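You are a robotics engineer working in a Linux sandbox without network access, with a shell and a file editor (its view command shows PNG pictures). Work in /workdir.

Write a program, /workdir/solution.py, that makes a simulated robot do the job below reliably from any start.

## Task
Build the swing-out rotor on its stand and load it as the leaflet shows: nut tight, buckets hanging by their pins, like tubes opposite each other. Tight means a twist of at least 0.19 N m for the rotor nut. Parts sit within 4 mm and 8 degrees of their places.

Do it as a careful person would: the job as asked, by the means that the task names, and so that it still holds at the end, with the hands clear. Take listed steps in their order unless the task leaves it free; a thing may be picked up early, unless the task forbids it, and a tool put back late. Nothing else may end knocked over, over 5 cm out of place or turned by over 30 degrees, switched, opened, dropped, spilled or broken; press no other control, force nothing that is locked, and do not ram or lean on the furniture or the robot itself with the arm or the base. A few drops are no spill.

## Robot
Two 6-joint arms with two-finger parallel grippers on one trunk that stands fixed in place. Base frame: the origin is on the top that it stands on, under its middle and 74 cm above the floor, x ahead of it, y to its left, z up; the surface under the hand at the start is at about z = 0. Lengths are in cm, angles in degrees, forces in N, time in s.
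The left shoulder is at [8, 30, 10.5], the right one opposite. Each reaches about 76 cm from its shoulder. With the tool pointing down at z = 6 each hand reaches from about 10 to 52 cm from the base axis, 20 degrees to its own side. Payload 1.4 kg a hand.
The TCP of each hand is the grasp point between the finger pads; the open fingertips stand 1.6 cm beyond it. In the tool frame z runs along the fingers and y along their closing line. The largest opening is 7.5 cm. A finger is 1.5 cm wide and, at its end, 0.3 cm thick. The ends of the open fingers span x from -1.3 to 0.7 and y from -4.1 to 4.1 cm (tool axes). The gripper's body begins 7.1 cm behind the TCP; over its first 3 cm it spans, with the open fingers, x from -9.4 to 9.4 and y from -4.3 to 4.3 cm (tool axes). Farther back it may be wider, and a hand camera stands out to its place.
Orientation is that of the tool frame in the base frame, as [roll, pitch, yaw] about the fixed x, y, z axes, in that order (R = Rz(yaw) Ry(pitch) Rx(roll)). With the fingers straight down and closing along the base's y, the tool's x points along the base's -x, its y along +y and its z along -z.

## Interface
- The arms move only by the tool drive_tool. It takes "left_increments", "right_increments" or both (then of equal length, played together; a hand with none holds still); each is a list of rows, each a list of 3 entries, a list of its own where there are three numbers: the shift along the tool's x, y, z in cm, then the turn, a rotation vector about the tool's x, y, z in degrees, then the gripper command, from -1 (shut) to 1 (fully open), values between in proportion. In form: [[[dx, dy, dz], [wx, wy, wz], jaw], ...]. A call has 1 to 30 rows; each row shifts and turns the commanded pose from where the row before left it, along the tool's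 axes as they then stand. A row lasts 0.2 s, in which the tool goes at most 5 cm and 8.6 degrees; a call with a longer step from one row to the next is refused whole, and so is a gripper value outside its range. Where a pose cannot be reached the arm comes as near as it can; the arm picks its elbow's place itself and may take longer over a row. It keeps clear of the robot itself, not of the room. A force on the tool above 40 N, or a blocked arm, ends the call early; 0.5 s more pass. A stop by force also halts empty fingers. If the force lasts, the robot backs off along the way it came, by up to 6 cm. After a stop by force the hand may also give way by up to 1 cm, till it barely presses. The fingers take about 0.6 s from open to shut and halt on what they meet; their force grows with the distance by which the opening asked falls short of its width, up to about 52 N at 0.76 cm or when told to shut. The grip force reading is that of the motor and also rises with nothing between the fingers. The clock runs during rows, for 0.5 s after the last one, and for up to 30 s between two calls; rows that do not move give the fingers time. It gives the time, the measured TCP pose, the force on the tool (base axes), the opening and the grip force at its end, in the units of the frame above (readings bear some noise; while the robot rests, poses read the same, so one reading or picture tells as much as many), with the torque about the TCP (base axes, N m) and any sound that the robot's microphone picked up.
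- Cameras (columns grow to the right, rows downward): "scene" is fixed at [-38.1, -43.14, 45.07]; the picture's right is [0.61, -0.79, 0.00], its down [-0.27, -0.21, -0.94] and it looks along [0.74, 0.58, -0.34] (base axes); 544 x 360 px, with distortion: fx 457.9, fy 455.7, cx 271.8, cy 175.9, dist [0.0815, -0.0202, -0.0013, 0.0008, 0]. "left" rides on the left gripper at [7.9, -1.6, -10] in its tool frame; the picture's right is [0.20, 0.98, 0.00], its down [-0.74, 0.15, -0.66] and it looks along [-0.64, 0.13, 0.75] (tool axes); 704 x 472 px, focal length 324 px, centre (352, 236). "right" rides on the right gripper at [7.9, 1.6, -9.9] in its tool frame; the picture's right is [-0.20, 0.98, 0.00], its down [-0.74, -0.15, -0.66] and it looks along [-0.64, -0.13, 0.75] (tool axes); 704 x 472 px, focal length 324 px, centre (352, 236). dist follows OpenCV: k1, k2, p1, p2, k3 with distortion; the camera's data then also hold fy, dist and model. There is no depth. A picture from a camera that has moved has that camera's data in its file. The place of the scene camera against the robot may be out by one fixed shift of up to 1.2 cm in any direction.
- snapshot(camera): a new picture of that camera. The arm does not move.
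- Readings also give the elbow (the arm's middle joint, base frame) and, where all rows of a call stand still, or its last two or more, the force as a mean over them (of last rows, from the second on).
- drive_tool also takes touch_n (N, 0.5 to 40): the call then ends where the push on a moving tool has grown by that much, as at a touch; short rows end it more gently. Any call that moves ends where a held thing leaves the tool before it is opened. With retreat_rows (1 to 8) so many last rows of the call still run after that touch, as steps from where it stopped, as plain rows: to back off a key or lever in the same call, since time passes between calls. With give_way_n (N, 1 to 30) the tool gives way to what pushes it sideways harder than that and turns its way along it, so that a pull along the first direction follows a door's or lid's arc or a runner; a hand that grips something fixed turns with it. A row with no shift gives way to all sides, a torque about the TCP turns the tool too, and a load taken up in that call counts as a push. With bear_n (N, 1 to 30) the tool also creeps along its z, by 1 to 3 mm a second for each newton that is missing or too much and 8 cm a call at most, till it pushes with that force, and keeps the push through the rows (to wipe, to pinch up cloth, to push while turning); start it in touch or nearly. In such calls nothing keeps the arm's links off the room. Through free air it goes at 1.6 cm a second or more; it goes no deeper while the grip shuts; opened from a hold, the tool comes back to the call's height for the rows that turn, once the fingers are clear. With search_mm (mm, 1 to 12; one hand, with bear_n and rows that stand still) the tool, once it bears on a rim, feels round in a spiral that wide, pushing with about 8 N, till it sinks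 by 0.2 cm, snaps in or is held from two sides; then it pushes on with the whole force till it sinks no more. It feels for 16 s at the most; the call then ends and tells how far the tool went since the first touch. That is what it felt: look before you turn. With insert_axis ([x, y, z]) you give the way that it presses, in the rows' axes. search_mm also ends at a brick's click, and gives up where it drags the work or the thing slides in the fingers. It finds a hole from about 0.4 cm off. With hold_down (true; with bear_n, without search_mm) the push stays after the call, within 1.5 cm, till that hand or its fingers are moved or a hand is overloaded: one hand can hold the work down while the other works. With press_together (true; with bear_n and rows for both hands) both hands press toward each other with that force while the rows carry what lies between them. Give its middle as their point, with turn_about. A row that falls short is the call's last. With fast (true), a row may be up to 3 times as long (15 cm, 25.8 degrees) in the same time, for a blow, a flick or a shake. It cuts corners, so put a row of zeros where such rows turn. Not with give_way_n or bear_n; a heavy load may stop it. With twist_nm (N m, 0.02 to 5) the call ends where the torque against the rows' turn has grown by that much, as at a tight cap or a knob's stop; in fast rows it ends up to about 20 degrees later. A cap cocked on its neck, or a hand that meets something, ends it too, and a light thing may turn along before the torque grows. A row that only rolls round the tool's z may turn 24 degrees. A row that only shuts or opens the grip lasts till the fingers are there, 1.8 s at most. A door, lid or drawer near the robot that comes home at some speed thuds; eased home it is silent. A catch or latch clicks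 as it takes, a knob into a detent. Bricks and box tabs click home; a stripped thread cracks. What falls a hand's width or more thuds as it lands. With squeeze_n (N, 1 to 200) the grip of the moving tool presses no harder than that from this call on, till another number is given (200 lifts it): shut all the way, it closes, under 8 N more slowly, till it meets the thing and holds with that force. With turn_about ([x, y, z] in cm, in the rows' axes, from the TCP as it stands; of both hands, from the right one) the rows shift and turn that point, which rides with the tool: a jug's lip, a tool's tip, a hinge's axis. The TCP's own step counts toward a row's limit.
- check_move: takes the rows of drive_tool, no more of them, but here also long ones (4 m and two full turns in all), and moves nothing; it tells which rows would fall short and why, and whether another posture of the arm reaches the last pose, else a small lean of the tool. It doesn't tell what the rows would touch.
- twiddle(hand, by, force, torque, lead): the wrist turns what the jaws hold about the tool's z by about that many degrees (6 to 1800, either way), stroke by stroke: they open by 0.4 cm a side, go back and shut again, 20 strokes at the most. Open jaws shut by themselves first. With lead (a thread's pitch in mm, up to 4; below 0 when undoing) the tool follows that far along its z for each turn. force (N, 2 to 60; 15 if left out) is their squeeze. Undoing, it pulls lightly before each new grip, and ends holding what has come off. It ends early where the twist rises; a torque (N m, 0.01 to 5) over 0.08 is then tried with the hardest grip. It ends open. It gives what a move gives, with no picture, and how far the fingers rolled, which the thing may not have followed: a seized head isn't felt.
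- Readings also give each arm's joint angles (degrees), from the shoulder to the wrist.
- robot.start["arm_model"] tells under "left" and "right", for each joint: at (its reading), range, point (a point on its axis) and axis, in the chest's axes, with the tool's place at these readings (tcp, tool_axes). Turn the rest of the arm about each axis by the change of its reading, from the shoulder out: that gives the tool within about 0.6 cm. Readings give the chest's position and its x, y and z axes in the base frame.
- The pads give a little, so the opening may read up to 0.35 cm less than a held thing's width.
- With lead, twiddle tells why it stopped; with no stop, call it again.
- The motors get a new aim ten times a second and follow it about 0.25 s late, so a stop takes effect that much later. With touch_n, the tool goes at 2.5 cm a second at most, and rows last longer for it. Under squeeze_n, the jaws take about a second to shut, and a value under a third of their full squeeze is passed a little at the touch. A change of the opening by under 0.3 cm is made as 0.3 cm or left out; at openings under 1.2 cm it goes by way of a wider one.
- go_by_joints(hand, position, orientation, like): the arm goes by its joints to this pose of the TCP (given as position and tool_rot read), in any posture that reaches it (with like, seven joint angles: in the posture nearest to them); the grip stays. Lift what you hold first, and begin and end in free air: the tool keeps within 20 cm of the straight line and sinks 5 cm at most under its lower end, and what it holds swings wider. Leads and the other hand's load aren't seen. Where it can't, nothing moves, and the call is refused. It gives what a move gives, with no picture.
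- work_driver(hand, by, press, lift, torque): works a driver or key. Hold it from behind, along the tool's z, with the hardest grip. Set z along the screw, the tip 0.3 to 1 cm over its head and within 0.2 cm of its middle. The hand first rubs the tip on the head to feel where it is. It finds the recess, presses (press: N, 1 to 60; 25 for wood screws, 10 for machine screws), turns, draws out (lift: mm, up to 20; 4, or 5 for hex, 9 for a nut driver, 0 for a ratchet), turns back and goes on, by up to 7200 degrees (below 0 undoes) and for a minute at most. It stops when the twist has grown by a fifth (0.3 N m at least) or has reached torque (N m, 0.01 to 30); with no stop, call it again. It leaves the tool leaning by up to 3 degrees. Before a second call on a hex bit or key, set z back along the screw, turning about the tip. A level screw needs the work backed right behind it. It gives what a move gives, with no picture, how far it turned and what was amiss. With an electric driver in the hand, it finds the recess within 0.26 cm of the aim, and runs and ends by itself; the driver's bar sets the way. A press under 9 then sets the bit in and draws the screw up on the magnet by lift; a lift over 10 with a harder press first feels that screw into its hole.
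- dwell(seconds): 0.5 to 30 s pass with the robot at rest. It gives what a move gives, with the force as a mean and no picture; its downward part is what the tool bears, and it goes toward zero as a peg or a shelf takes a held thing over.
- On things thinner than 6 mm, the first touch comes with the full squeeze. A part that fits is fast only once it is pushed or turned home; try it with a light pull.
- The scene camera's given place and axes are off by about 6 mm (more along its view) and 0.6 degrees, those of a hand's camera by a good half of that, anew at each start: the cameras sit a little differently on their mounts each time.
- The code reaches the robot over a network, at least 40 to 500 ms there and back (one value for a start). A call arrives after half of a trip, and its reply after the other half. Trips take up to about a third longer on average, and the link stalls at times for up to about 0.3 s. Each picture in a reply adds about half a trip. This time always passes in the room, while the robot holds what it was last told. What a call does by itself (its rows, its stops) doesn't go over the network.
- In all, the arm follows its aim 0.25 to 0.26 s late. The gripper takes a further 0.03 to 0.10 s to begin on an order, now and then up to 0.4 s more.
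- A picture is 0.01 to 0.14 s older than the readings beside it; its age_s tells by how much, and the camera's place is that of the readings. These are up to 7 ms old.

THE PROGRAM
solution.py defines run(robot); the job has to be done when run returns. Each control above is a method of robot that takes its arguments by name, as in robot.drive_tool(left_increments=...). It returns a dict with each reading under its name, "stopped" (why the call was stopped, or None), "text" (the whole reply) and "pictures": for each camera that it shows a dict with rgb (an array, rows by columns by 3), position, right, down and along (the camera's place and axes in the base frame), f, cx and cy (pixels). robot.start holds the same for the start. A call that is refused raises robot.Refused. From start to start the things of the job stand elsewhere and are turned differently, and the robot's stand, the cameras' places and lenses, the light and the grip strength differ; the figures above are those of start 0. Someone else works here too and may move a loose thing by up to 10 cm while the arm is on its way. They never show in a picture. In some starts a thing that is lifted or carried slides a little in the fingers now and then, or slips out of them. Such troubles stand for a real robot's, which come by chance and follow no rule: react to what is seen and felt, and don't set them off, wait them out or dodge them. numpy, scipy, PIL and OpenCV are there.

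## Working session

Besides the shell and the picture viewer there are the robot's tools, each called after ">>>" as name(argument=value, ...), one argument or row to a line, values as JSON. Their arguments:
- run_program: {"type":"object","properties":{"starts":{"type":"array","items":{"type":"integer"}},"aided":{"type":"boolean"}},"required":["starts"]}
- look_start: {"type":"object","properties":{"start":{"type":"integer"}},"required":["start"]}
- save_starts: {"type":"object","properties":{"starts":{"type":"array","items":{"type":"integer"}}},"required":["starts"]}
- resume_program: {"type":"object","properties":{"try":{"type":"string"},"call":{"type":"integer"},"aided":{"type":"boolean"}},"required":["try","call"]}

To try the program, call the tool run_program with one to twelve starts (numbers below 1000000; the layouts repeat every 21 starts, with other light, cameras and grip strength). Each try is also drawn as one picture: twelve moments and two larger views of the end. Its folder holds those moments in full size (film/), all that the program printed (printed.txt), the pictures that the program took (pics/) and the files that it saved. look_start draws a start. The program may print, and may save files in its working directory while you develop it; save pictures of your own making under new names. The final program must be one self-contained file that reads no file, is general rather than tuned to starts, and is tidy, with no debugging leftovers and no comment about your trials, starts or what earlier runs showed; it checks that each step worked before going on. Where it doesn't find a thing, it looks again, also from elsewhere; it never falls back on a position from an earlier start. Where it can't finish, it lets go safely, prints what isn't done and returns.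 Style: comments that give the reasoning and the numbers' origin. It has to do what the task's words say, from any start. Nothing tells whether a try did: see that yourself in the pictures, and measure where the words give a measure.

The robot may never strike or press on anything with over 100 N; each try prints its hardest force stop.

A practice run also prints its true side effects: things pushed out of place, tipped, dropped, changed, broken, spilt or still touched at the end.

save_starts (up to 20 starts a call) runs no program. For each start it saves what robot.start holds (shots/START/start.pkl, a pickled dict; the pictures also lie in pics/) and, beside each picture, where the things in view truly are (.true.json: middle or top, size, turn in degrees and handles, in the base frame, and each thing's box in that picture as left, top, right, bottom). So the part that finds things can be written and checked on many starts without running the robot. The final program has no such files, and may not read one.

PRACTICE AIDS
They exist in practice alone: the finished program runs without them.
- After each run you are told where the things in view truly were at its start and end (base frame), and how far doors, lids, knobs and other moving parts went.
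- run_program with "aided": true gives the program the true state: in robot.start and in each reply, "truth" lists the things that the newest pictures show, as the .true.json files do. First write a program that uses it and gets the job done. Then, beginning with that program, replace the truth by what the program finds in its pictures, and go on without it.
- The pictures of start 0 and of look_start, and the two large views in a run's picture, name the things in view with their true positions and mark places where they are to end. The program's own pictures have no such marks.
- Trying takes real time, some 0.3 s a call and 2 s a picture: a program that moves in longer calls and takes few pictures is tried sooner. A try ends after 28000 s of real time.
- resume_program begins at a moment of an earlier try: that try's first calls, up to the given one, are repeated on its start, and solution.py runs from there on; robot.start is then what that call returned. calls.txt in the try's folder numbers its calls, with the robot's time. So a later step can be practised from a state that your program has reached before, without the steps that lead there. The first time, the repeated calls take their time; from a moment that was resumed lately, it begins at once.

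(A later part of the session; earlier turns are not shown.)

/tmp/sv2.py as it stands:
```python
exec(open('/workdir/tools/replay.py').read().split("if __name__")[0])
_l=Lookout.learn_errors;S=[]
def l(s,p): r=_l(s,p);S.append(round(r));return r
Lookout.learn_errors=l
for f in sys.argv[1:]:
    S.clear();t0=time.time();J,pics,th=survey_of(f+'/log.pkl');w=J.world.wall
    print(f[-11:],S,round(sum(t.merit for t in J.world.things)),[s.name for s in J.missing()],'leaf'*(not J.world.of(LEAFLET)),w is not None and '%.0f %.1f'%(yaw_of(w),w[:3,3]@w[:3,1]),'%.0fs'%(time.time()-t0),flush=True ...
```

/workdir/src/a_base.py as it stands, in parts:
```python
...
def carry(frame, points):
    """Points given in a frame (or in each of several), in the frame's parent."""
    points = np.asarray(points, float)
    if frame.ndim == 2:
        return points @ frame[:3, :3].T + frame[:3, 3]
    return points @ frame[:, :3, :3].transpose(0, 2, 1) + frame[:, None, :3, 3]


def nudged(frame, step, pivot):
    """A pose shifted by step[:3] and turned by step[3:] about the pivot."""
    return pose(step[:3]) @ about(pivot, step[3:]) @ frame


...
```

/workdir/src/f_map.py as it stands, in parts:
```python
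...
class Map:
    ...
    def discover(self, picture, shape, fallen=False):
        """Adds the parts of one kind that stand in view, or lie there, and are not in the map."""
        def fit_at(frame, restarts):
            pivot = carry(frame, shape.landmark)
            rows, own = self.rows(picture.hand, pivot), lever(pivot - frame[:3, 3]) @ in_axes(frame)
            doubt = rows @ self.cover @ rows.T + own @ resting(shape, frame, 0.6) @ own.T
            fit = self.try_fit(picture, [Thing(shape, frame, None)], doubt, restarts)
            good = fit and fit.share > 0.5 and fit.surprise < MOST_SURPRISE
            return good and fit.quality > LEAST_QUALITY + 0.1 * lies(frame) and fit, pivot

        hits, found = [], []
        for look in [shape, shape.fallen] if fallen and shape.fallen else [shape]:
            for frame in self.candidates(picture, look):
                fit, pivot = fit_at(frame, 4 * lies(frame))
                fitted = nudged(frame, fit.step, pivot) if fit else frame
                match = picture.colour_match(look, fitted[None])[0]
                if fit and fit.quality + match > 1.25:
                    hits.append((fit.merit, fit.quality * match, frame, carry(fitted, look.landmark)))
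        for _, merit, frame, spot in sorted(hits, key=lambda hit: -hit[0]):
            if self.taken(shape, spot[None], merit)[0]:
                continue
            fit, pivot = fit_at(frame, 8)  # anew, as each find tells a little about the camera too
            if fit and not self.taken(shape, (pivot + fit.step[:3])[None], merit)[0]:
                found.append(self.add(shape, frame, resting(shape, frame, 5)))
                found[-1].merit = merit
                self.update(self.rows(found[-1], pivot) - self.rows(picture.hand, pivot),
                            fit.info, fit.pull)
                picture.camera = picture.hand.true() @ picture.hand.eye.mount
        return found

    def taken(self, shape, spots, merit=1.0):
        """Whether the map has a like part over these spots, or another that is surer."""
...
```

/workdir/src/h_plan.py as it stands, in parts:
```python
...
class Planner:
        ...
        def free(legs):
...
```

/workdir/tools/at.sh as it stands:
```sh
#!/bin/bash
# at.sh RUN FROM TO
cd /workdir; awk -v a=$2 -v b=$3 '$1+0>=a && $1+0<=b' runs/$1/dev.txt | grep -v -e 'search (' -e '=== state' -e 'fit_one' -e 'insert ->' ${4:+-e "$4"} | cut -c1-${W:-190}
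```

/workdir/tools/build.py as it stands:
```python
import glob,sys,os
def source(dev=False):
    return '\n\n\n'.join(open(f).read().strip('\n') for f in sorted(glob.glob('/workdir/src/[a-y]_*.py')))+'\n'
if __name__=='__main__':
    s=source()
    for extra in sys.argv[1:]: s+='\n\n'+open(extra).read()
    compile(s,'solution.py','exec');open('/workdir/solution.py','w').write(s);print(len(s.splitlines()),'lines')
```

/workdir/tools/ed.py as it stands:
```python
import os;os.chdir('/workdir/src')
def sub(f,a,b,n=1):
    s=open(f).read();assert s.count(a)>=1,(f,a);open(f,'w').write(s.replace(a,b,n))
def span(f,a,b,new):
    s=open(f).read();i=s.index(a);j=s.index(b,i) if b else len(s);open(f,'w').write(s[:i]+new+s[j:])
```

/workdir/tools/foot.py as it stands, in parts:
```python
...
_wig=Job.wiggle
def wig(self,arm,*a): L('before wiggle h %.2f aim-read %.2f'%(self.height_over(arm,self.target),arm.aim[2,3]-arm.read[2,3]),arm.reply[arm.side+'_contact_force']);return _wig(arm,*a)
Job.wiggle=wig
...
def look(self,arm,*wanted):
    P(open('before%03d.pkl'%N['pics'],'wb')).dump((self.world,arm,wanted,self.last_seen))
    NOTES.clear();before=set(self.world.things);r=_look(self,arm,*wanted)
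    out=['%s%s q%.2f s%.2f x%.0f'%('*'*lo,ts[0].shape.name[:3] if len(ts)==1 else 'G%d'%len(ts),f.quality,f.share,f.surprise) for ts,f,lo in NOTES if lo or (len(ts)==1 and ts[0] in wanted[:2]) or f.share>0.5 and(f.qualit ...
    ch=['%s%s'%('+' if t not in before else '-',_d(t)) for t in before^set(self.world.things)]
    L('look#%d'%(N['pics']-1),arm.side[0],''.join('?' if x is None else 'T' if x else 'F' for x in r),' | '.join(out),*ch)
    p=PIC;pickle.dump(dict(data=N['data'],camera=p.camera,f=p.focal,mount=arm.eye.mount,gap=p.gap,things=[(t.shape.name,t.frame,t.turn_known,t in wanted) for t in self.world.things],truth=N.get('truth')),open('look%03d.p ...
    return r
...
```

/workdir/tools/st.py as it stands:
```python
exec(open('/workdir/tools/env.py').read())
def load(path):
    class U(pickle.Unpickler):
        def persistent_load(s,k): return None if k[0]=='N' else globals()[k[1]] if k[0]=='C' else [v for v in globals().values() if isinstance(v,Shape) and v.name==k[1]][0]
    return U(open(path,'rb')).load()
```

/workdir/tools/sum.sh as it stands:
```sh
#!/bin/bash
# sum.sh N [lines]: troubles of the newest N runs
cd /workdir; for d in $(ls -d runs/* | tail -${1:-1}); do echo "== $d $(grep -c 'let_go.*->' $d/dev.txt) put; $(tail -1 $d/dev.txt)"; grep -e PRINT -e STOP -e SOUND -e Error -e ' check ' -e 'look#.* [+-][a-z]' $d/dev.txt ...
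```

View /workdir/pics/show.png

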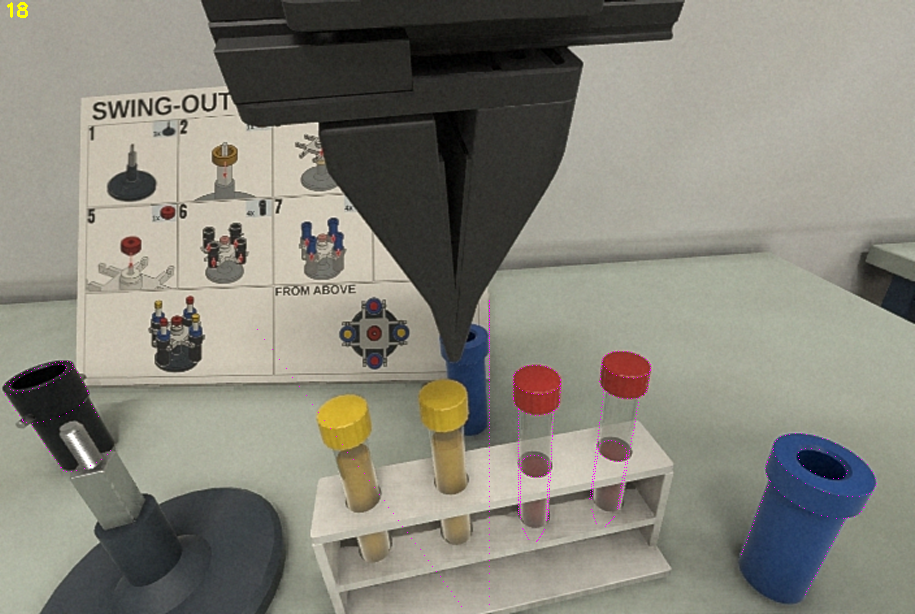

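```bash
cd /workdir && python3 - <<'E'
exec(open('/workdir/tools/ed.py').read())
sub('f_map.py','''                    hits.append((fit.merit, fit.quality * match, frame, carry(fitted, look.landmark)))
        for _, merit, frame, spot in sorted(hits, key=lambda hit: -hit[0]):
            if self.taken(shape, spot[None], merit)[0]:
                continue
            fit, pivot = fit_at(frame, 8)  # anew, as each find tells a little about the camera too
            if fit and not self.taken(shape, (pivot + fit.step[:3])[None], merit)[0]:
''','''                    hits.append((fit.merit, fit.quality * match, frame, fitted))
        for _, merit, frame, fitted in sorted(hits, key=lambda hit: -hit[0]):
            if not free(fitted, merit):
                continue
            fit, pivot = fit_at(frame, 8)  # anew, as each find tells a little about the camera too
            if fit and free(nudged(frame, fit.step, pivot), merit):
''')
sub('f_map.py','''        hits, found = [], []
''','''        def free(frame, merit):
            along = carry(frame, np.outer((0.2, 1, 1.8), shape.middle))
            return not self.taken(shape, along, merit).any()

        hits, found = [], []
''')
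E
python3 tools/build.py tools/foot.py && python3 tools/smoke.py 2>&1 | tail -3; python3 /tmp/sv2.py runs/031_start59
```

```text
2505 lines
the fingers missed the collar
the fingers missed the collar
Given up: too much has gone wrong. Not done: 1 x collar, 1 x rotor, 1 x washer, 1 x nut, 4 x bucket, 4 x sleeve, 2 x red tube, 2 x yellow tube, tightening the nut.
031_start59 [29, 29, 30, 29] 96 []  -89 80.9 19s
```

>>> run_program(
  starts=[61,62,63,64,65,78,80,67],
)

```text
start 61: the program ran to its end; ended at 1700 s after 811 calls; force stops 0; side effects: none; picture: runs/032_start61/film.png
truly, at the start (base frame, cm): rotor stand middle [30.3, 15.6, 6.3], turned 125.0 degrees; collar middle [42.5, 11.4, 0.6], turned 103.0 degrees; rotor middle [23.5, 37.6, 1.3], turned -104.0 degrees; thick washer middle [17.5, -5.6, 0.4], turned -149.0 degrees; swing bucket middle [25.5, 66.7, 4.0], turned 61.0 degrees; tube sleeve middle [47.7, -15.9, 4.3], turned -93.0 degrees; yellow tube middle [38.3, 1.4, 6.6], turned -87.0 degrees; swing bucket middle [41.2, 56.5, 4.0], turned -93.0 degrees; tube sleeve middle [33.2, -24.4, 4.3], turned -134.0 degrees; red tube middle [39.0, -11.8, 6.6], turned -87.0 degrees; swing bucket middle [46.8, 45.6, 4.0], turned 10.0 degrees; tube sleeve middle [43.6, 25.7, 4.3], turned 27.0 degrees; yellow tube middle [38.6, -3.0, 6.6], turned -87.0 degrees; swing bucket middle [42.7, 37.3, 4.0], turned -126.0 degrees; tube sleeve middle [21.2, -15.0, 4.3], turned 13.0 degrees; red tube middle [38.8, -7.4, 6.6], turned -87.0 degrees
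truly, at the end (base frame, cm): rotor stand middle [30.3, 15.6, 6.3], turned 125.0 degrees; rotor middle [30.3, 15.6, 9.1], turned -147.0 degrees; thick washer middle [30.3, 15.6, 10.8], turned -111.0 degrees; swing bucket middle [35.7, 19.0, 6.7], turned 33.0 degrees; tube sleeve middle [26.8, 21.0, 7.8], turned 17.0 degrees; yellow tube middle [33.6, 10.2, 10.1], turned -66.0 degrees; swing bucket middle [26.8, 21.0, 6.7], turned 123.0 degrees; tube sleeve middle [24.8, 12.2, 7.8], turned -75.0 degrees; red tube middle [24.7, 12.2, 10.1], turned -44.0 degrees; swing bucket middle [24.9, 12.2, 6.7], turned 32.0 degrees; tube sleeve middle [33.7, 10.2, 7.8], turned -6.0 degrees; yellow tube middle [26.7, 21.0, 10.1], turned -64.0 degrees; swing bucket middle [33.7, 10.2, 6.7], turned 122.0 degrees; tube sleeve middle [35.6, 19.0, 7.8], turned 65.0 degrees; red tube middle [35.6, 19.0, 10.1], turned -41.0 degrees; rotor nut middle [30.3, 15.6, 12.1], turned -82.0 degrees
The rotor is built and loaded.

start 62: the program ran to its end; ended at 1763 s after 843 calls; force stops 0; side effects: none; picture: runs/032_start62/film.png
truly, at the start (base frame, cm): rotor stand middle [36.4, 4.8, 6.3], turned -173.0 degrees; collar middle [20.7, -3.5, 0.6], turned -32.0 degrees; rotor middle [25.5, 33.7, 1.3], turned -98.0 degrees; thick washer middle [41.6, 17.5, 0.4], turned -110.0 degrees; swing bucket middle [25.9, 51.6, 4.0], turned -124.0 degrees; tube sleeve middle [32.4, -26.7, 4.3], turned 14.0 degrees; yellow tube middle [45.9, -8.4, 6.6], turned -95.0 degrees; swing bucket middle [43.8, 45.5, 4.0], turned -8.0 degrees; tube sleeve middle [27.6, -19.8, 4.3], turned -22.0 degrees; red tube middle [44.7, -21.5, 6.6], turned -95.0 degrees; swing bucket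 middle [49.8, 36.3, 4.0], turned 88.0 degrees; tube sleeve middle [24.3, 6.4, 4.3], turned -92.0 degrees; yellow tube middle [45.5, -12.8, 6.6], turned -95.0 degrees; swing bucket middle [40.0, 27.4, 4.0], turned 7.0 degrees; tube sleeve middle [54.7, -19.0, 4.3], turned 89.0 degrees; red tube middle [45.1, -17.2, 6.6], turned -95.0 degrees
truly, at the end (base frame, cm): rotor stand middle [36.4, 4.7, 6.3], turned -173.0 degrees; rotor middle [36.4, 4.8, 9.1], turned -173.0 degrees; thick washer middle [36.4, 4.8, 10.8], turned -107.0 degrees; swing bucket middle [42.7, 5.5, 6.7], turned -173.0 degrees; tube sleeve middle [30.0, 3.8, 7.8], turned 64.0 degrees; yellow tube middle [37.1, -1.7, 10.0], turned -110.0 degrees; swing bucket middle [30.0, 3.9, 6.7], turned 7.0 degrees; tube sleeve middle [42.6, 5.6, 7.8], turned 27.0 degrees; red tube middle [30.0, 3.8, 10.1], turned -48.0 degrees; swing bucket middle [35.6, 11.1, 6.7], turned 97.0 degrees; tube sleeve middle [37.1, -1.7, 7.8], turned -73.0 degrees; yellow tube middle [35.6, 11.0, 10.1], turned -69.0 degrees; swing bucket middle [37.1, -1.6, 6.7], turned -83.0 degrees; tube sleeve middle [35.6, 11.0, 7.8], turned 122.0 degrees; red tube middle [42.6, 5.5, 10.1], turned -130.0 degrees; rotor nut middle [36.4, 4.7, 12.1], turned 133.0 degrees
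a washer does not look right
The rotor is built and loaded.

start 63: the program ran to its end; ended at 1695 s after 851 calls; force stops 0; side effects: none; picture: runs/032_start63/film.png
truly, at the start (base frame, cm): rotor stand middle [35.1, 18.9, 6.3], turned -13.0 degrees; collar middle [33.8, 2.3, 0.6], turned -135.0 degrees; rotor middle [20.4, 39.6, 1.3], turned 86.0 degrees; thick washer middle [24.2, 21.9, 0.4], turned -73.0 degrees; swing bucket middle [12.7, 56.7, 4.0], turned -167.0 degrees; tube sleeve middle [38.7, 30.3, 4.3], turned 139.0 degrees; yellow tube middle [46.4, -3.7, 6.6], turned -101.0 degrees; swing bucket middle [20.7, 61.7, 4.0], turned -8.0 degrees; tube sleeve middle [18.0, 9.5, 4.3], turned -111.0 degrees; red tube middle [43.9, -16.7, 6.6], turned -101.0 degrees; swing bucket middle [41.5, 46.6, 4.0], turned -25.0 degrees; tube sleeve middle [35.3, -22.6, 4.3], turned -45.0 degrees; yellow tube middle [45.6, -8.1, 6.6], turned -101.0 degrees; swing bucket middle [42.6, 37.1, 4.0], turned 100.0 degrees; tube sleeve middle [14.9, -14.1, 4.3], turned -22.0 degrees; red tube middle [44.8, -12.4, 6.6], turned -101.0 degrees
truly, at the end (base frame, cm): rotor stand middle [35.1, 18.9, 6.3], turned -13.0 degrees; rotor middle [35.0, 18.9, 9.1], turned -13.0 degrees; thick washer middle [35.0, 18.9, 10.8], turned 49.0 degrees; swing bucket middle [41.3, 17.5, 6.7], turned 166.0 degrees; tube sleeve middle [33.5, 12.6, 7.8], turned 61.0 degrees; yellow tube middle [41.2, 17.5, 10.1], turned -70.0 degrees; swing bucket middle [33.6, 12.6, 6.7], turned -103.0 degrees; tube sleeve middle [41.3, 17.5, 7.8], turned -80.0 degrees; red tube middle [36.6, 25.1, 10.1], turned -55.0 degrees; swing bucket middle [28.8, 20.3, 6.7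], turned -13.0 degrees; tube sleeve middle [28.9, 20.3, 7.8], turned 42.0 degrees; yellow tube middle [29.0, 20.3, 10.1], turned -76.0 degrees; swing bucket middle [36.6, 25.1, 6.7], turned 76.0 degrees; tube sleeve middle [36.7, 25.1, 7.8], turned 43.0 degrees; red tube middle [33.5, 12.5, 10.1], turned -133.0 degrees; rotor nut middle [35.1, 18.9, 12.1], turned 92.0 degrees
the collar has slipped out of the fingers
the arm does not get down to the washer
The rotor is built and loaded.

start 64: the program ran to its end; ended at 2063 s after 892 calls; force stops 0; side effects: none; picture: runs/032_start64/film.png
truly, at the start (base frame, cm): rotor stand middle [28.1, 6.3, 6.3], turned -29.0 degrees; collar middle [40.7, 12.7, 0.6], turned 122.0 degrees; rotor middle [25.3, 26.2, 1.3], turned -72.0 degrees; thick washer middle [37.0, -42.9, 0.4], turned -68.0 degrees; swing bucket middle [29.0, 42.4, 4.0], turned -98.0 degrees; tube sleeve middle [43.1, -39.0, 4.3], turned -163.0 degrees; yellow tube middle [46.5, -7.5, 6.6], turned -82.0 degrees; swing bucket middle [46.9, 47.9, 4.0], turned -113.0 degrees; tube sleeve middle [32.9, -10.8, 4.3], turned -56.0 degrees; red tube middle [48.3, -20.6, 6.6], turned -82.0 degrees; swing bucket middle [44.2, 35.5, 4.0], turned -51.0 degrees; tube sleeve middle [24.7, -10.3, 4.3], turned -147.0 degrees; yellow tube middle [47.1, -11.9, 6.6], turned -82.0 degrees; swing bucket middle [48.6, 16.1, 4.0], turned 131.0 degrees; tube sleeve middle [12.8, -11.1, 4.3], turned -170.0 degrees; red tube middle [47.7, -16.3, 6.6], turned -82.0 degrees
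truly, at the end (base frame, cm): rotor stand middle [28.1, 6.3, 6.3], turned -30.0 degrees; rotor middle [28.1, 6.3, 9.1], turned -121.0 degrees; thick washer middle [28.1, 6.2, 10.8], turned -48.0 degrees; swing bucket middle [33.6, 3.0, 6.7], turned 149.0 degrees; tube sleeve middle [22.7, 9.7, 7.8], turned -88.0 degrees; yellow tube middle [33.5, 3.0, 10.1], turned -45.0 degrees; swing bucket middle [31.4, 11.7, 6.7], turned -121.0 degrees; tube sleeve middle [31.4, 11.8, 7.8], turned -53.0 degrees; red tube middle [31.3, 11.8, 10.1], turned -60.0 degrees; swing bucket middle [24.9, 0.7, 6.7], turned -120.0 degrees; tube sleeve middle [25.0, 0.7, 7.8], turned -135.0 degrees; yellow tube middle [22.7, 9.7, 10.1], turned -58.0 degrees; swing bucket middle [22.7, 9.6, 6.7], turned 149.0 degrees; tube sleeve middle [33.6, 3.0, 7.8], turned -123.0 degrees; red tube middle [24.9, 0.7, 10.1], turned -32.0 degrees; rotor nut middle [28.1, 6.3, 12.1], turned -1.0 degrees
The rotor is built and loaded.

start 65: the program ran to its end; ended at 1677 s after 750 calls; force stops 0; side effects: none; picture: runs/032_start65/film.png
truly, at the start (base frame, cm): rotor stand middle [32.7, 16.0, 6.3], turned 76.0 degrees; collar middle [21.2, 22.9, 0.6], turned -48.0 degrees; rotor middle [19.9, 36.4, 1.3], turned 92.0 degrees; thick washer middle [20.2, -15.2, 0.4], turned 114.0 degrees; swing bucket middle [3.2, 48.2, 4.0], turned -68.0 degrees; tube sleeve middle [-1.5, 10.8, 4.3], turned 116.0 degrees; yellow tube middle [36.6, 1.8, 6.6], turned -89.0 degrees; swing bucket middle [13.4, 52.6, 4.0], turned -147.0 degrees; tube sleeve middle [51.5, -7.6, 4.3], turned -73.0 degrees; red tube middle [36.9, -11.4, 6.6], turned -89.0 degrees; swing bucket middle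 [29.0, 50.0, 4.0], turned -60.0 degrees; tube sleeve middle [12.2, 15.5, 4.3], turned 79.0 degrees; yellow tube middle [36.7, -2.6, 6.6], turned -89.0 degrees; swing bucket middle [36.6, 30.1, 4.0], turned -82.0 degrees; tube sleeve middle [3.1, 18.0, 4.3], turned 8.0 degrees; red tube middle [36.8, -7.0, 6.6], turned -89.0 degrees
truly, at the end (base frame, cm): rotor stand middle [32.7, 16.0, 6.3], turned 76.0 degrees; rotor middle [32.7, 16.0, 9.1], turned -16.0 degrees; thick washer middle [32.8, 16.0, 10.8], turned 145.0 degrees; swing bucket middle [38.9, 14.3, 6.7], turned 164.0 degrees; tube sleeve middle [34.6, 22.1, 7.8], turned -169.0 degrees; yellow tube middle [38.9, 14.5, 10.1], turned -56.0 degrees; swing bucket middle [31.0, 9.8, 6.7], turned 74.0 degrees; tube sleeve middle [26.6, 17.9, 7.8], turned -55.0 degrees; red tube middle [34.6, 22.1, 10.1], turned -48.0 degrees; swing bucket middle [26.6, 17.9, 6.7], turned 164.0 degrees; tube sleeve middle [31.1, 9.8, 7.8], turned 75.0 degrees; yellow tube middle [26.6, 17.9, 10.1], turned -67.0 degrees; swing bucket middle [34.6, 22.1, 6.7], turned -106.0 degrees; tube sleeve middle [38.9, 14.4, 7.8], turned 30.0 degrees; red tube middle [31.1, 9.8, 10.1], turned -49.0 degrees; rotor nut middle [32.7, 16.0, 12.1], turned 176.0 degrees
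a bucket does not look right
The rotor is built and loaded.

start 78: the program ran to its end; ended at 1637 s after 843 calls; force stops 0; side effects: none; picture: runs/032_start78/film.png
truly, at the start (base frame, cm): rotor stand middle [40.2, 14.9, 6.3], turned -41.0 degrees; collar middle [7.7, 12.5, 0.6], turned -28.0 degrees; rotor middle [27.8, 39.2, 1.3], turned -99.0 degrees; thick washer middle [21.6, -1.4, 0.4], turned -33.0 degrees; swing bucket middle [11.8, 48.5, 4.0], turned -1.0 degrees; tube sleeve middle [21.8, -14.1, 4.3], turned -115.0 degrees; yellow tube middle [43.9, -3.6, 6.6], turned -92.0 degrees; swing bucket middle [37.8, 58.6, 4.0], turned -33.0 degrees; red tube middle [43.5, -16.8, 6.6], turned -92.0 degrees; swing bucket middle [46.9, 53.7, 4.0], turned 95.0 degrees; yellow tube middle [43.8, -8.0, 6.6], turned -92.0 degrees; swing bucket middle [48.6, 41.5, 4.0], turned 39.0 degrees; tube sleeve middle [26.3, 5.5, 4.3], turned -171.0 degrees; red tube middle [43.6, -12.4, 6.6], turned -92.0 degrees; rotor nut middle [14.6, -3.9, 0.9], turned -99.0 degrees; tube holder middle [43.7, -10.2, 3.5], turned -92.0 degrees
truly, at the end (base frame, cm): rotor stand middle [40.2, 15.0, 6.3], turned -41.0 degrees; rotor middle [40.2, 15.0, 9.1], turned -132.0 degrees; thick washer middle [40.2, 15.0, 10.8], turned 11.0 degrees; swing bucket middle [45.0, 10.8, 6.7], turned -42.0 degrees; tube sleeve middle [35.4, 19.3, 7.8], turned -63.0 degrees; yellow tube middle [44.9, 10.9, 10.1], turned -51.0 degrees; swing bucket middle [44.6, 19.7, 6.7], turned -132.0 degrees; tube sleeve middle [45.0, 10.8, 7.8], turned -66.0 degrees; red tube middle [35.9, 10.1, 10.1], turned -61.0 degrees; swing bucket middle [35.4, 19.2, 6.7], turned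 -42.0 degrees; tube sleeve middle [44.6, 19.7, 7.8], turned 94.0 degrees; yellow tube middle [35.4, 19.3, 10.1], turned -70.0 degrees; swing bucket middle [36.0, 10.2, 6.7], turned 48.0 degrees; tube sleeve middle [36.0, 10.2, 7.8], turned -151.0 degrees; red tube middle [44.7, 19.8, 10.1], turned -26.0 degrees; rotor nut middle [40.2, 15.0, 12.1], turned -33.0 degrees
The rotor is built and loaded.

start 80: the program ran to its end; ended at 1677 s after 833 calls; force stops 0; side effects: none; picture: runs/032_start80/film.png
truly, at the start (base frame, cm): rotor stand middle [34.0, 14.0, 6.3], turned 105.0 degrees; collar middle [22.3, 27.6, 0.6], turned -160.0 degrees; rotor middle [27.0, 41.0, 1.3], turned -91.0 degrees; thick washer middle [26.0, -16.8, 0.4], turned 161.0 degrees; swing bucket middle [15.4, 58.3, 4.0], turned 137.0 degrees; tube sleeve middle [15.6, 6.4, 4.3], turned -157.0 degrees; yellow tube middle [33.9, 1.9, 6.6], turned -81.0 degrees; tube sleeve middle [33.0, -19.2, 4.3], turned -67.0 degrees; red tube middle [36.0, -11.1, 6.6], turned -81.0 degrees; swing bucket middle [40.8, 52.1, 4.0], turned -54.0 degrees; tube sleeve middle [19.4, -19.0, 4.3], turned 121.0 degrees; yellow tube middle [34.6, -2.4, 6.6], turned -81.0 degrees; swing bucket middle [45.3, 27.8, 4.0], turned -89.0 degrees; tube sleeve middle [46.0, -3.5, 4.3], turned 176.0 degrees; red tube middle [35.3, -6.8, 6.6], turned -81.0 degrees; rotor nut middle [11.4, -0.5, 0.9], turned 50.0 degrees
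truly, at the end (base frame, cm): rotor stand middle [34.0, 14.0, 6.3], turned 105.0 degrees; rotor middle [34.0, 14.0, 9.1], turned -168.0 degrees; thick washer middle [34.0, 14.1, 10.8], turned 160.0 degrees; swing bucket middle [40.3, 15.3, 6.7], turned 12.0 degrees; tube sleeve middle [40.3, 15.3, 7.8], turned -122.0 degrees; yellow tube middle [40.4, 15.3, 10.1], turned -48.0 degrees; swing bucket middle [27.8, 12.7, 6.7], turned -168.0 degrees; tube sleeve middle [27.7, 12.7, 7.8], turned -26.0 degrees; red tube middle [32.9, 20.3, 10.1], turned -46.0 degrees; swing bucket middle [32.8, 20.3, 6.7], turned -78.0 degrees; tube sleeve middle [35.4, 7.7, 7.8], turned 158.0 degrees; yellow tube middle [27.7, 12.7, 10.1], turned -77.0 degrees; swing bucket middle [35.3, 7.8, 6.7], turned -78.0 degrees; tube sleeve middle [32.9, 20.3, 7.8], turned -124.0 degrees; red tube middle [35.3, 7.8, 10.1], turned -56.0 degrees; rotor nut middle [34.0, 14.0, 12.1], turned 84.0 degrees
the pins of the bucket are not seen
The rotor is built and loaded.

start 67: the program ran to its end; ended at 2118 s after 862 calls; force stops 0; side effects: none; picture: runs/032_start67/film.png
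truly, at the start (base frame, cm): rotor stand middle [33.0, 8.2, 6.3], turned -2.0 degrees; collar middle [51.0, -27.4, 0.6], turned -93.0 degrees; rotor middle [22.0, 31.2, 1.3], turned 162.0 degrees; thick washer middle [20.2, -4.8, 0.4], turned -47.0 degrees; swing bucket middle [25.1, 45.9, 4.0], turned 155.0 degrees; tube sleeve middle [23.9, -11.9, 4.3], turned -96.0 degrees; yellow tube middle [45.4, -4.9, 6.6], turned -84.0 degrees; swing bucket middle [37.1, 49.8, 4.0], turned -57.0 degrees; tube sleeve middle [21.4, -24.6, 4.3], turned -102.0 degrees; red tube middle [46.8, -18.1, 6.6], turned -84.0 degrees; swing bucket middle [54.6, 36.4, 4.0], turned 44.0 degrees; tube sleeve middle [28.1, -5.7, 4.3], turned -168.0 degrees; yellow tube middle [45.9, -9.3, 6.6], turned -84.0 degrees; swing bucket middle [41.6, 31.7, 4.0], turned 136.0 degrees; tube sleeve middle [34.5, -32.6, 4.3], turned -121.0 degrees; red tube middle [46.3, -13.7, 6.6], turned -84.0 degrees
truly, at the end (base frame, cm): rotor stand middle [33.0, 8.3, 6.3], turned -3.0 degrees; rotor middle [33.0, 8.3, 9.1], turned 84.0 degrees; thick washer middle [33.0, 8.3, 10.8], turned 50.0 degrees; swing bucket middle [39.4, 7.7, 6.7], turned 174.0 degrees; tube sleeve middle [32.4, 1.8, 7.8], turned -70.0 degrees; yellow tube middle [39.2, 7.7, 10.1], turned -51.0 degrees; swing bucket middle [33.8, 14.6, 6.7], turned -96.0 degrees; tube sleeve middle [33.8, 14.5, 7.8], turned -58.0 degrees; red tube middle [33.8, 14.5, 10.1], turned -62.0 degrees; swing bucket middle [26.7, 8.8, 6.7], turned -6.0 degrees; tube sleeve middle [39.3, 7.7, 7.8], turned -138.0 degrees; yellow tube middle [26.6, 8.7, 10.1], turned -43.0 degrees; swing bucket middle [32.4, 1.9, 6.7], turned 84.0 degrees; tube sleeve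 middle [26.7, 8.8, 7.8], turned -55.0 degrees; red tube middle [32.4, 1.7, 10.1], turned -49.0 degrees; rotor nut middle [33.0, 8.3, 12.1], turned 157.0 degrees
the left hand is held back
The rotor is built and loaded.
```

```bash
cd /workdir && cp -r src old/src_run032 && tools/sum.sh 8; cat runs/032_start61/printed.txt | head; ls runs/032_start61 | grep -v -e '^p[0-9]' -e '^look' -e '^before' -e '^state'; python3 tools/inserts.py 032
```

```text
== runs/032_start61 17 put;  811  cpu 169 pics 201
 808 The rotor is built and loaded.
== runs/032_start62 16 put;  843  cpu 166 pics 202
 837 a washer does not look right
 837 The rotor is built and loaded.
== runs/032_start63 18 put;  851  cpu 170 pics 220
 63 STOP stopped in row 9 (left hand): the held thing left the tool [-0.03, -0.01, -0.01] [-0.5, 0.4, -0.6] gap 0.0 []
 63 the collar has slipped out of the fingers
 67 look#27 l +collar[34.7 3. -0. ]
 128 the arm does not get down to the washer
 848 The rotor is built and loaded.
== runs/032_start64 16 put;  892  cpu 184 pics 214
 886 The rotor is built and loaded.
== runs/032_start65 16 put;  750  cpu 162 pics 189
 743 check yellow tube[26.7 18.1 4.3] -> 2.7s
 747 a bucket does not look right
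 747 The rotor is built and loaded.
== runs/032_start67 16 put;  862  cpu 164 pics 208
 162 the left hand is held back
 859 The rotor is built and loaded.
== runs/032_start78 16 put;  843  cpu 165 pics 205
 840 The rotor is built and loaded.
== runs/032_start80 16 put;  833  cpu 186 pics 204
 484 the pins of the bucket are not seen
 830 The rotor is built and loaded.
The rotor is built and loaded.
calls.txt
dev.txt
film
film.png
log.pkl
pics
printed.txt
solution.py
64 red r b37 p41 w0 f0 n13 | 62 yel r b38 p29 w0 f0 n13 | 64 yel r b40 p31 w0 f0 n12 | 62 red r b40 p29 w0 f0 n13 | 64 sle r b42 p24 w3 f1 n18 | 67 red r b42 p29 w0 f0 n12 | 67 nut r b42 p23 w0 f0 n20 | 62 sle r b43 p42 w3 f0 n18 | 67 yel r b44 p35 w0 f0 n13 | 62 sle r b45 p25 w0 f0 n23 | 62 red r b45 p47 w0 f0 n11 | 65 sle r b45 p43 w3 f1 n29 | 67 red r b45 p48 w0 f0 n14 | 64 was r b46 p16 w4 f0 n19 | 61 sle r b46 p32 w13 f1 n66 | 78 sle l b47 p26 w0 f0 n13 | 62 yel r b48 p47 w0 f0 n12 | 62 sle r b49 p25 w4 f1 n26 | 80 sle r b58 p40 w11 f1 n59
40 50 12 [ 2.5   0.33 23.42]
50 70 32 [ 0.72  0.03 18.81]
70 100 51 [ 0.41  0.   15.1 ]
100 180 1 [0. 0. 9.]
```

View /workdir/runs/032_start62/film.png

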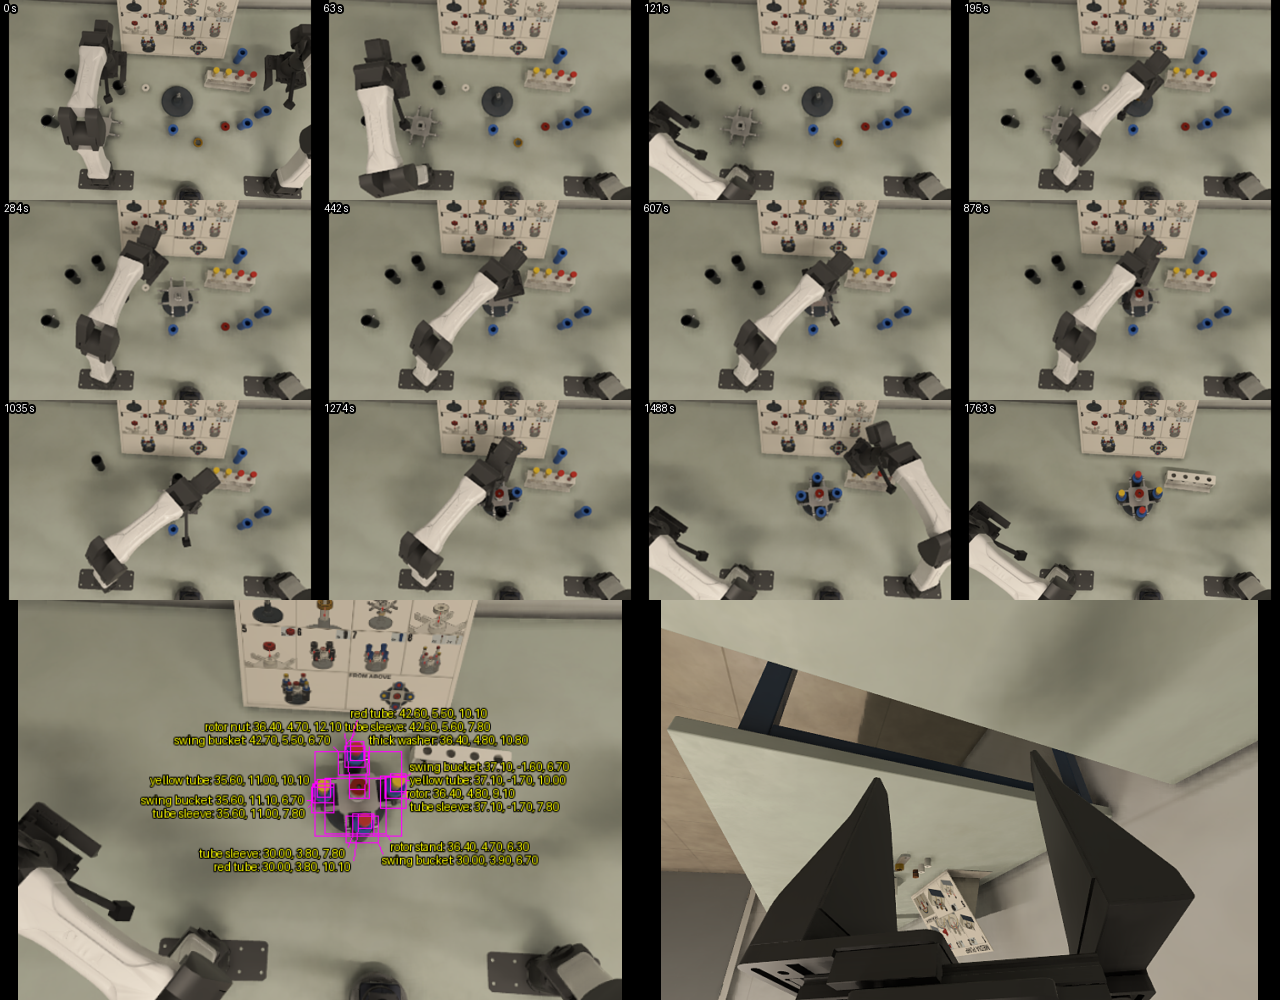

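```bash
cd /workdir && W=200 tools/at.sh 032_start63 54 72; echo; W=200 tools/at.sh 032_start63 122 140 arrive; echo; W=200 tools/at.sh 032_start67 148 176; echo; W=200 tools/at.sh 032_start80 478 492
```

```text
  54   look#24 l T col q0.90 s1.00 x6
  57   arrive z1.7 [ 0.   1.3 -2.9] [ 0.5  1.4 -2.2] rot 0.1
  58   look#25 l T col q0.88 s0.97 x17
  60   arrive z1.7 [-0.3 -1.1  0.8] [-0.6 -0.6  0.8] rot 0.1
  61   look#26 l T col q0.83 s1.00 x12 | *col q0.87 s1.00 x2
  63   STOP stopped in row 9 (left hand): the held thing left the tool; the commanded pose is now the measured one [-0.03, -0.01, -0.01] [-0.5, 0.4, -0.6] gap 0.0 []
  63  pick L collar[33.7  2.6  5.5] (2,3) !! the collar has slipped out of the fingers
  63  PRINT the collar has slipped out of the fingers
  65  recover ->  
  67   look#27 l   +collar[34.7  3.  -0. ]
  67  plan collar[34.7  3.  -0. ] seat(stand [35.2 19.   6.6]) -> (5.49,L,(32,3),seat(stand [35.2 19.   6.6])) 
  69   look#28 l T col q0.84 s1.00 x2
  71   look#29 l T col q0.89 s1.00 x5

 123   look#44 l TT rot q0.82 s0.80 x4 | sta q0.75 s0.32 x3
 123  let_go L seat(stand [35.2 19.   7.8]) ->  
 123  plan washer[24.2 22.1  0. ] seat(stand [35.2 19.  10.4]) -> (1.52,L,(1,8),seat(stand [35.2 19.  10.4])) 
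 125   look#45 l T was q0.91 s0.48 x4 | *was q1.00 s0.48 x6
 127   look#46 l T was q0.88 s1.00 x5
 128  pick L washer[24.2 22.1 -0. ] (1,8) !! the arm does not get down to the washer
 128  PRINT the arm does not get down to the washer
 130  recover ->  
 130  plan washer[24.2 22.1 -0. ] seat(stand [35.2 19.  10.4]) -> (0.55,L,(23,0),seat(table [ 6. 66.  0.])) 
 132   look#47 l T was q0.83 s1.00 x1
 134   look#48 l T was q0.98 s1.00 x3
 138   look#49 l T was q0.91 s1.00 x4
 140   look#50 l T was q0.87 s1.00 x2

 150   look#50 l TT sta q0.82 s0.29 x1 | was q0.88 s0.58 x2
 150  let_go L seat(stand [33.2  8.3 10.4]) ->  
 150  plan nut[ 15.9 -19.8  -0. ] seat(stand [33.2  8.3 12. ]) -> (4.26,L,(4,6),seat(stand [33.2  8.3 12. ])) 
 152   look#51 l T nut q0.92 s1.00 x1
 154   look#52 l T nut q0.94 s1.00 x8
 157   arrive z1.9 [-0.4 -0.7 -4.3] [ 0.   1.4 -9.5] rot 0.7
 158   look#53 l T nut q0.87 s1.00 x9 | *nut q0.92 s1.00 x1 | *sle q0.82 s0.88 x1 | *yel q0.79 s0.58 x8
 160   arrive z1.9 [ 1.1 -1.5 -0.6] [-0.9 -0.6 -3.4] rot 0.2
 161   look#54 l T nut q0.90 s1.00 x3
 162   arrive z2.0 [-0.8  1.1 -5.4] rot 0.4
 162  pick L nut[ 15.9 -19.8   0. ] (4,6) !! the left hand is held back
 162  PRINT the left hand is held back
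 164  recover ->  
 164  plan nut[ 15.9 -19.8   0. ] seat(stand [33.2  8.3 12. ]) -> (3.33,R,(6,6),seat(stand [33.2  8.3 12. ])) 
 168   look#55 r T nut q0.94 s1.00 x11 | *nut q0.98 s1.00 x1
 170   look#56 r T nut q0.93 s1.00 x4
 173   arrive z2.0 [-1.7 -0.7 -9.3] [0.3 0.7 0.1] rot 0.3
 174   look#57 r T nut q0.86 s1.00 x2
 176  pick R nut[ 15.7 -19.9   9.5] (6,6) -> True gap 3.10 posture [ 47.  14.  11. -81.  24.]

 478   lower -> True rel [ 0.    0.05 -0.  ] tilt 0.1 twist 0.0 F [1.2, -1.0, 3.0]
 479   look#108 l TTT rot q0.67 s0.53 x12 | buc q0.59 s0.70 x5
 482   look#109 l TTT *G7 q0.61 s0.36 x2 | rot q0.75 s0.60 x5 | buc q0.67 s0.90 x11
 482  let_go L seat(rotor [32.6 20.2  2.9]) ->  
 482  plan bucket[32.6 62.7 -0. ] seat(rotor [28.1 12.5  2.9]) -> (5.80,L,(35,4),seat(rotor [28.1 12.5  2.9])) 
 484   look#110 l T buc q0.82 s1.00 x21 | *buc q0.84 s1.00 x1
 484  pick L bucket[32.3 62.4 -0. ] (35,4) !! the pins of the bucket are not seen
 484  PRINT the pins of the bucket are not seen
 486  recover ->  
 486  plan bucket[32.3 62.4 -0. ] seat(rotor [28.1 12.5  2.9]) -> (5.26,L,(3,4),seat(rotor [28.1 12.5  2.9])) 
 488   look#111 l T buc q0.84 s1.00 x4 | buc q0.82 s1.00 x1
 488  pick L bucket[32.3 62.4  0. ] (3,4) -> False gap 5.46 posture [50. 42. 10. 43. 11.]
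 488  plan bucket[32.3 62.4  0. ] seat(rotor [28.1 12.5  2.9]) -> (5.20,L,(34,4),seat(rotor [28.1 12.5  2.9])) 
 490   look#112 l T buc q0.82 s1.00 x13
```

```bash
cd /workdir && for r in 61 80; do n=$(grep 'lower -> False' runs/032_start$r/dev.txt | head -1 | awk '{print $1}'); W=130 tools/at.sh 032_start$r $((n-14)) $((n+50)) 'look#' | grep -v arrive | sed 's/twist -\?0.0//; s/before wiggle/w/' | tr -s ' ' | head -36; echo; done
```

```text
 570 sight -> rel [0.08 0.06 7.44] tilt 0.3 F [2.0, 3.7, 1.4]
 571 w h 6.90 aim-read 0.36 [1.5, 2.8, 3.0]
 573 lower -> True rel [ 0.07 -0.01 6.68] tilt 0.6 F [0.9, 1.2, -0.6]
 574 w h 6.36 aim-read -0.38 [0.5, 1.7, 4.8]
 576 w h 6.32 aim-read -0.69 [1.9, 2.9, 5.8]
 578 w h 6.22 aim-read -0.95 [0.7, 2.6, 5.1]
 580 lower -> False rel [0.46 0.41 6.19] tilt 3.1 F [-0.9, -0.2, 2.0]
 583 sight -> rel [0.47 0.34 6.45] tilt 0.4 F [-3.3, -5.8, -3.1]
 588 sight -> rel [-0.23 -0.14 7.18] tilt 1.2 F [-1.8, -3.2, -2.2]
 593 sight -> rel [0.03 0.01 7.63] tilt 0.4 F [1.4, 4.1, 1.7]
 594 lower -> True rel [ 0.03 -0.15 6.5 ] tilt 0.3 F [2.1, 3.3, 2.3]
 595 w h 6.29 aim-read -0.60 [0.6, 0.9, 4.4]
 597 w h 6.27 aim-read -0.93 [0.1, 2.0, 3.9]
 599 w h 6.18 aim-read -1.20 [1.4, 3.9, 6.0]
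 602 w h 4.53 aim-read -0.30 [0.8, 1.9, 1.9]
 605 w h 3.04 aim-read -0.02 [1.2, 1.3, 2.3]
 608 w h 1.69 aim-read -0.05 [1.0, 3.1, 0.8]
 611 w h 0.50 aim-read -0.12 [0.8, 1.7, 2.4]
 613 w h 0.37 aim-read -0.32 [0.4, 2.2, 3.9]
 615 w h 0.42 aim-read -0.70 [0.0, -1.5, 1.7]
 617 lower -> True rel [0.07 0.29 0.32] tilt 2.6 F [-1.1, -1.8, 2.9]
 621 let_go R seat(bucket [25.2 12.2 3.6]) -> 
 621 plan sleeve[ 48. -16.2 0. ] seat(bucket [26.8 21.1 3.6]) -> (3.30,R,(7,4),seat(table [14. -4. 0.])) 

 635 sight -> rel [ 0.07 -0.06 7.51] tilt 0.2 F [1.5, 2.6, 0.8]
 639 sight -> rel [ 0.04 -0.05 7.39] tilt 0.3 F [1.0, 3.0, 1.2]
 640 w h 6.82 aim-read -0.08 [2.8, 2.8, 4.0]
 642 lower -> True rel [ 0.14 -0.23 6.58] tilt 0.4 F [-0.9, -1.2, 0.4]
 643 w h 6.17 aim-read -0.83 [1.0, 0.3, 4.3]
 645 w h 6.12 aim-read -1.14 [-0.6, -1.2, 1.0]
 647 w h 6.05 aim-read -1.42 [0.6, -1.1, 0.9]
 649 lower -> False rel [0.87 0.38 6.05] tilt 3.7 F [0.6, -1.1, 2.8]
 652 sight -> rel [ 0.01 -0.01 6.55] tilt 8.6 F [-2.7, -4.0, -1.9]
 655 sight -> rel [-0.07 -0.24 7.62] tilt 6.5 F [1.2, 2.2, 1.1]
 658 sight -> rel [-0.01 0.02 7.53] tilt 0.3 F [0.8, 3.6, 1.7]
 659 w h 6.94 aim-read 0.01 [2.7, 3.0, 3.2]
 661 lower -> True rel [-0.15 -0.11 6.43] tilt 0.4 F [-1.4, -2.1, -2.5]
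 662 w h 6.24 aim-read -0.55 [0.6, 2.6, 3.7]
 665 w h 4.55 aim-read -0.02 [0.6, 1.0, -0.1]
 668 w h 3.25 aim-read 0.03 [1.3, 1.6, 1.8]
 671 w h 1.97 aim-read -0.23 [-0.1, 1.4, 1.5]
 674 w h 0.89 aim-read -0.27 [0.0, 0.7, 0.3]
 676 w h 0.36 aim-read 0.03 [-1.2, -0.7, -0.8]
 678 lower -> True rel [-0.35 -0.12 0.24] tilt 1.0 F [-1.6, -2.5, -0.3]
 682 let_go R seat(bucket [27.9 12.8 3.6]) -> 
 682 plan yellow tube[34.3 1.9 0.7] seat(sleeve [40.5 15.4 4.2]) -> (4.07,L,(0,7),seat(sleeve [40.5 15.4 4.2])) 
 698 pick L yellow tube[34.1 1.7 8.7] (0,7) -> True gap 2.11 posture [-45. 39. 20. -14. 31.] 3.5s
```

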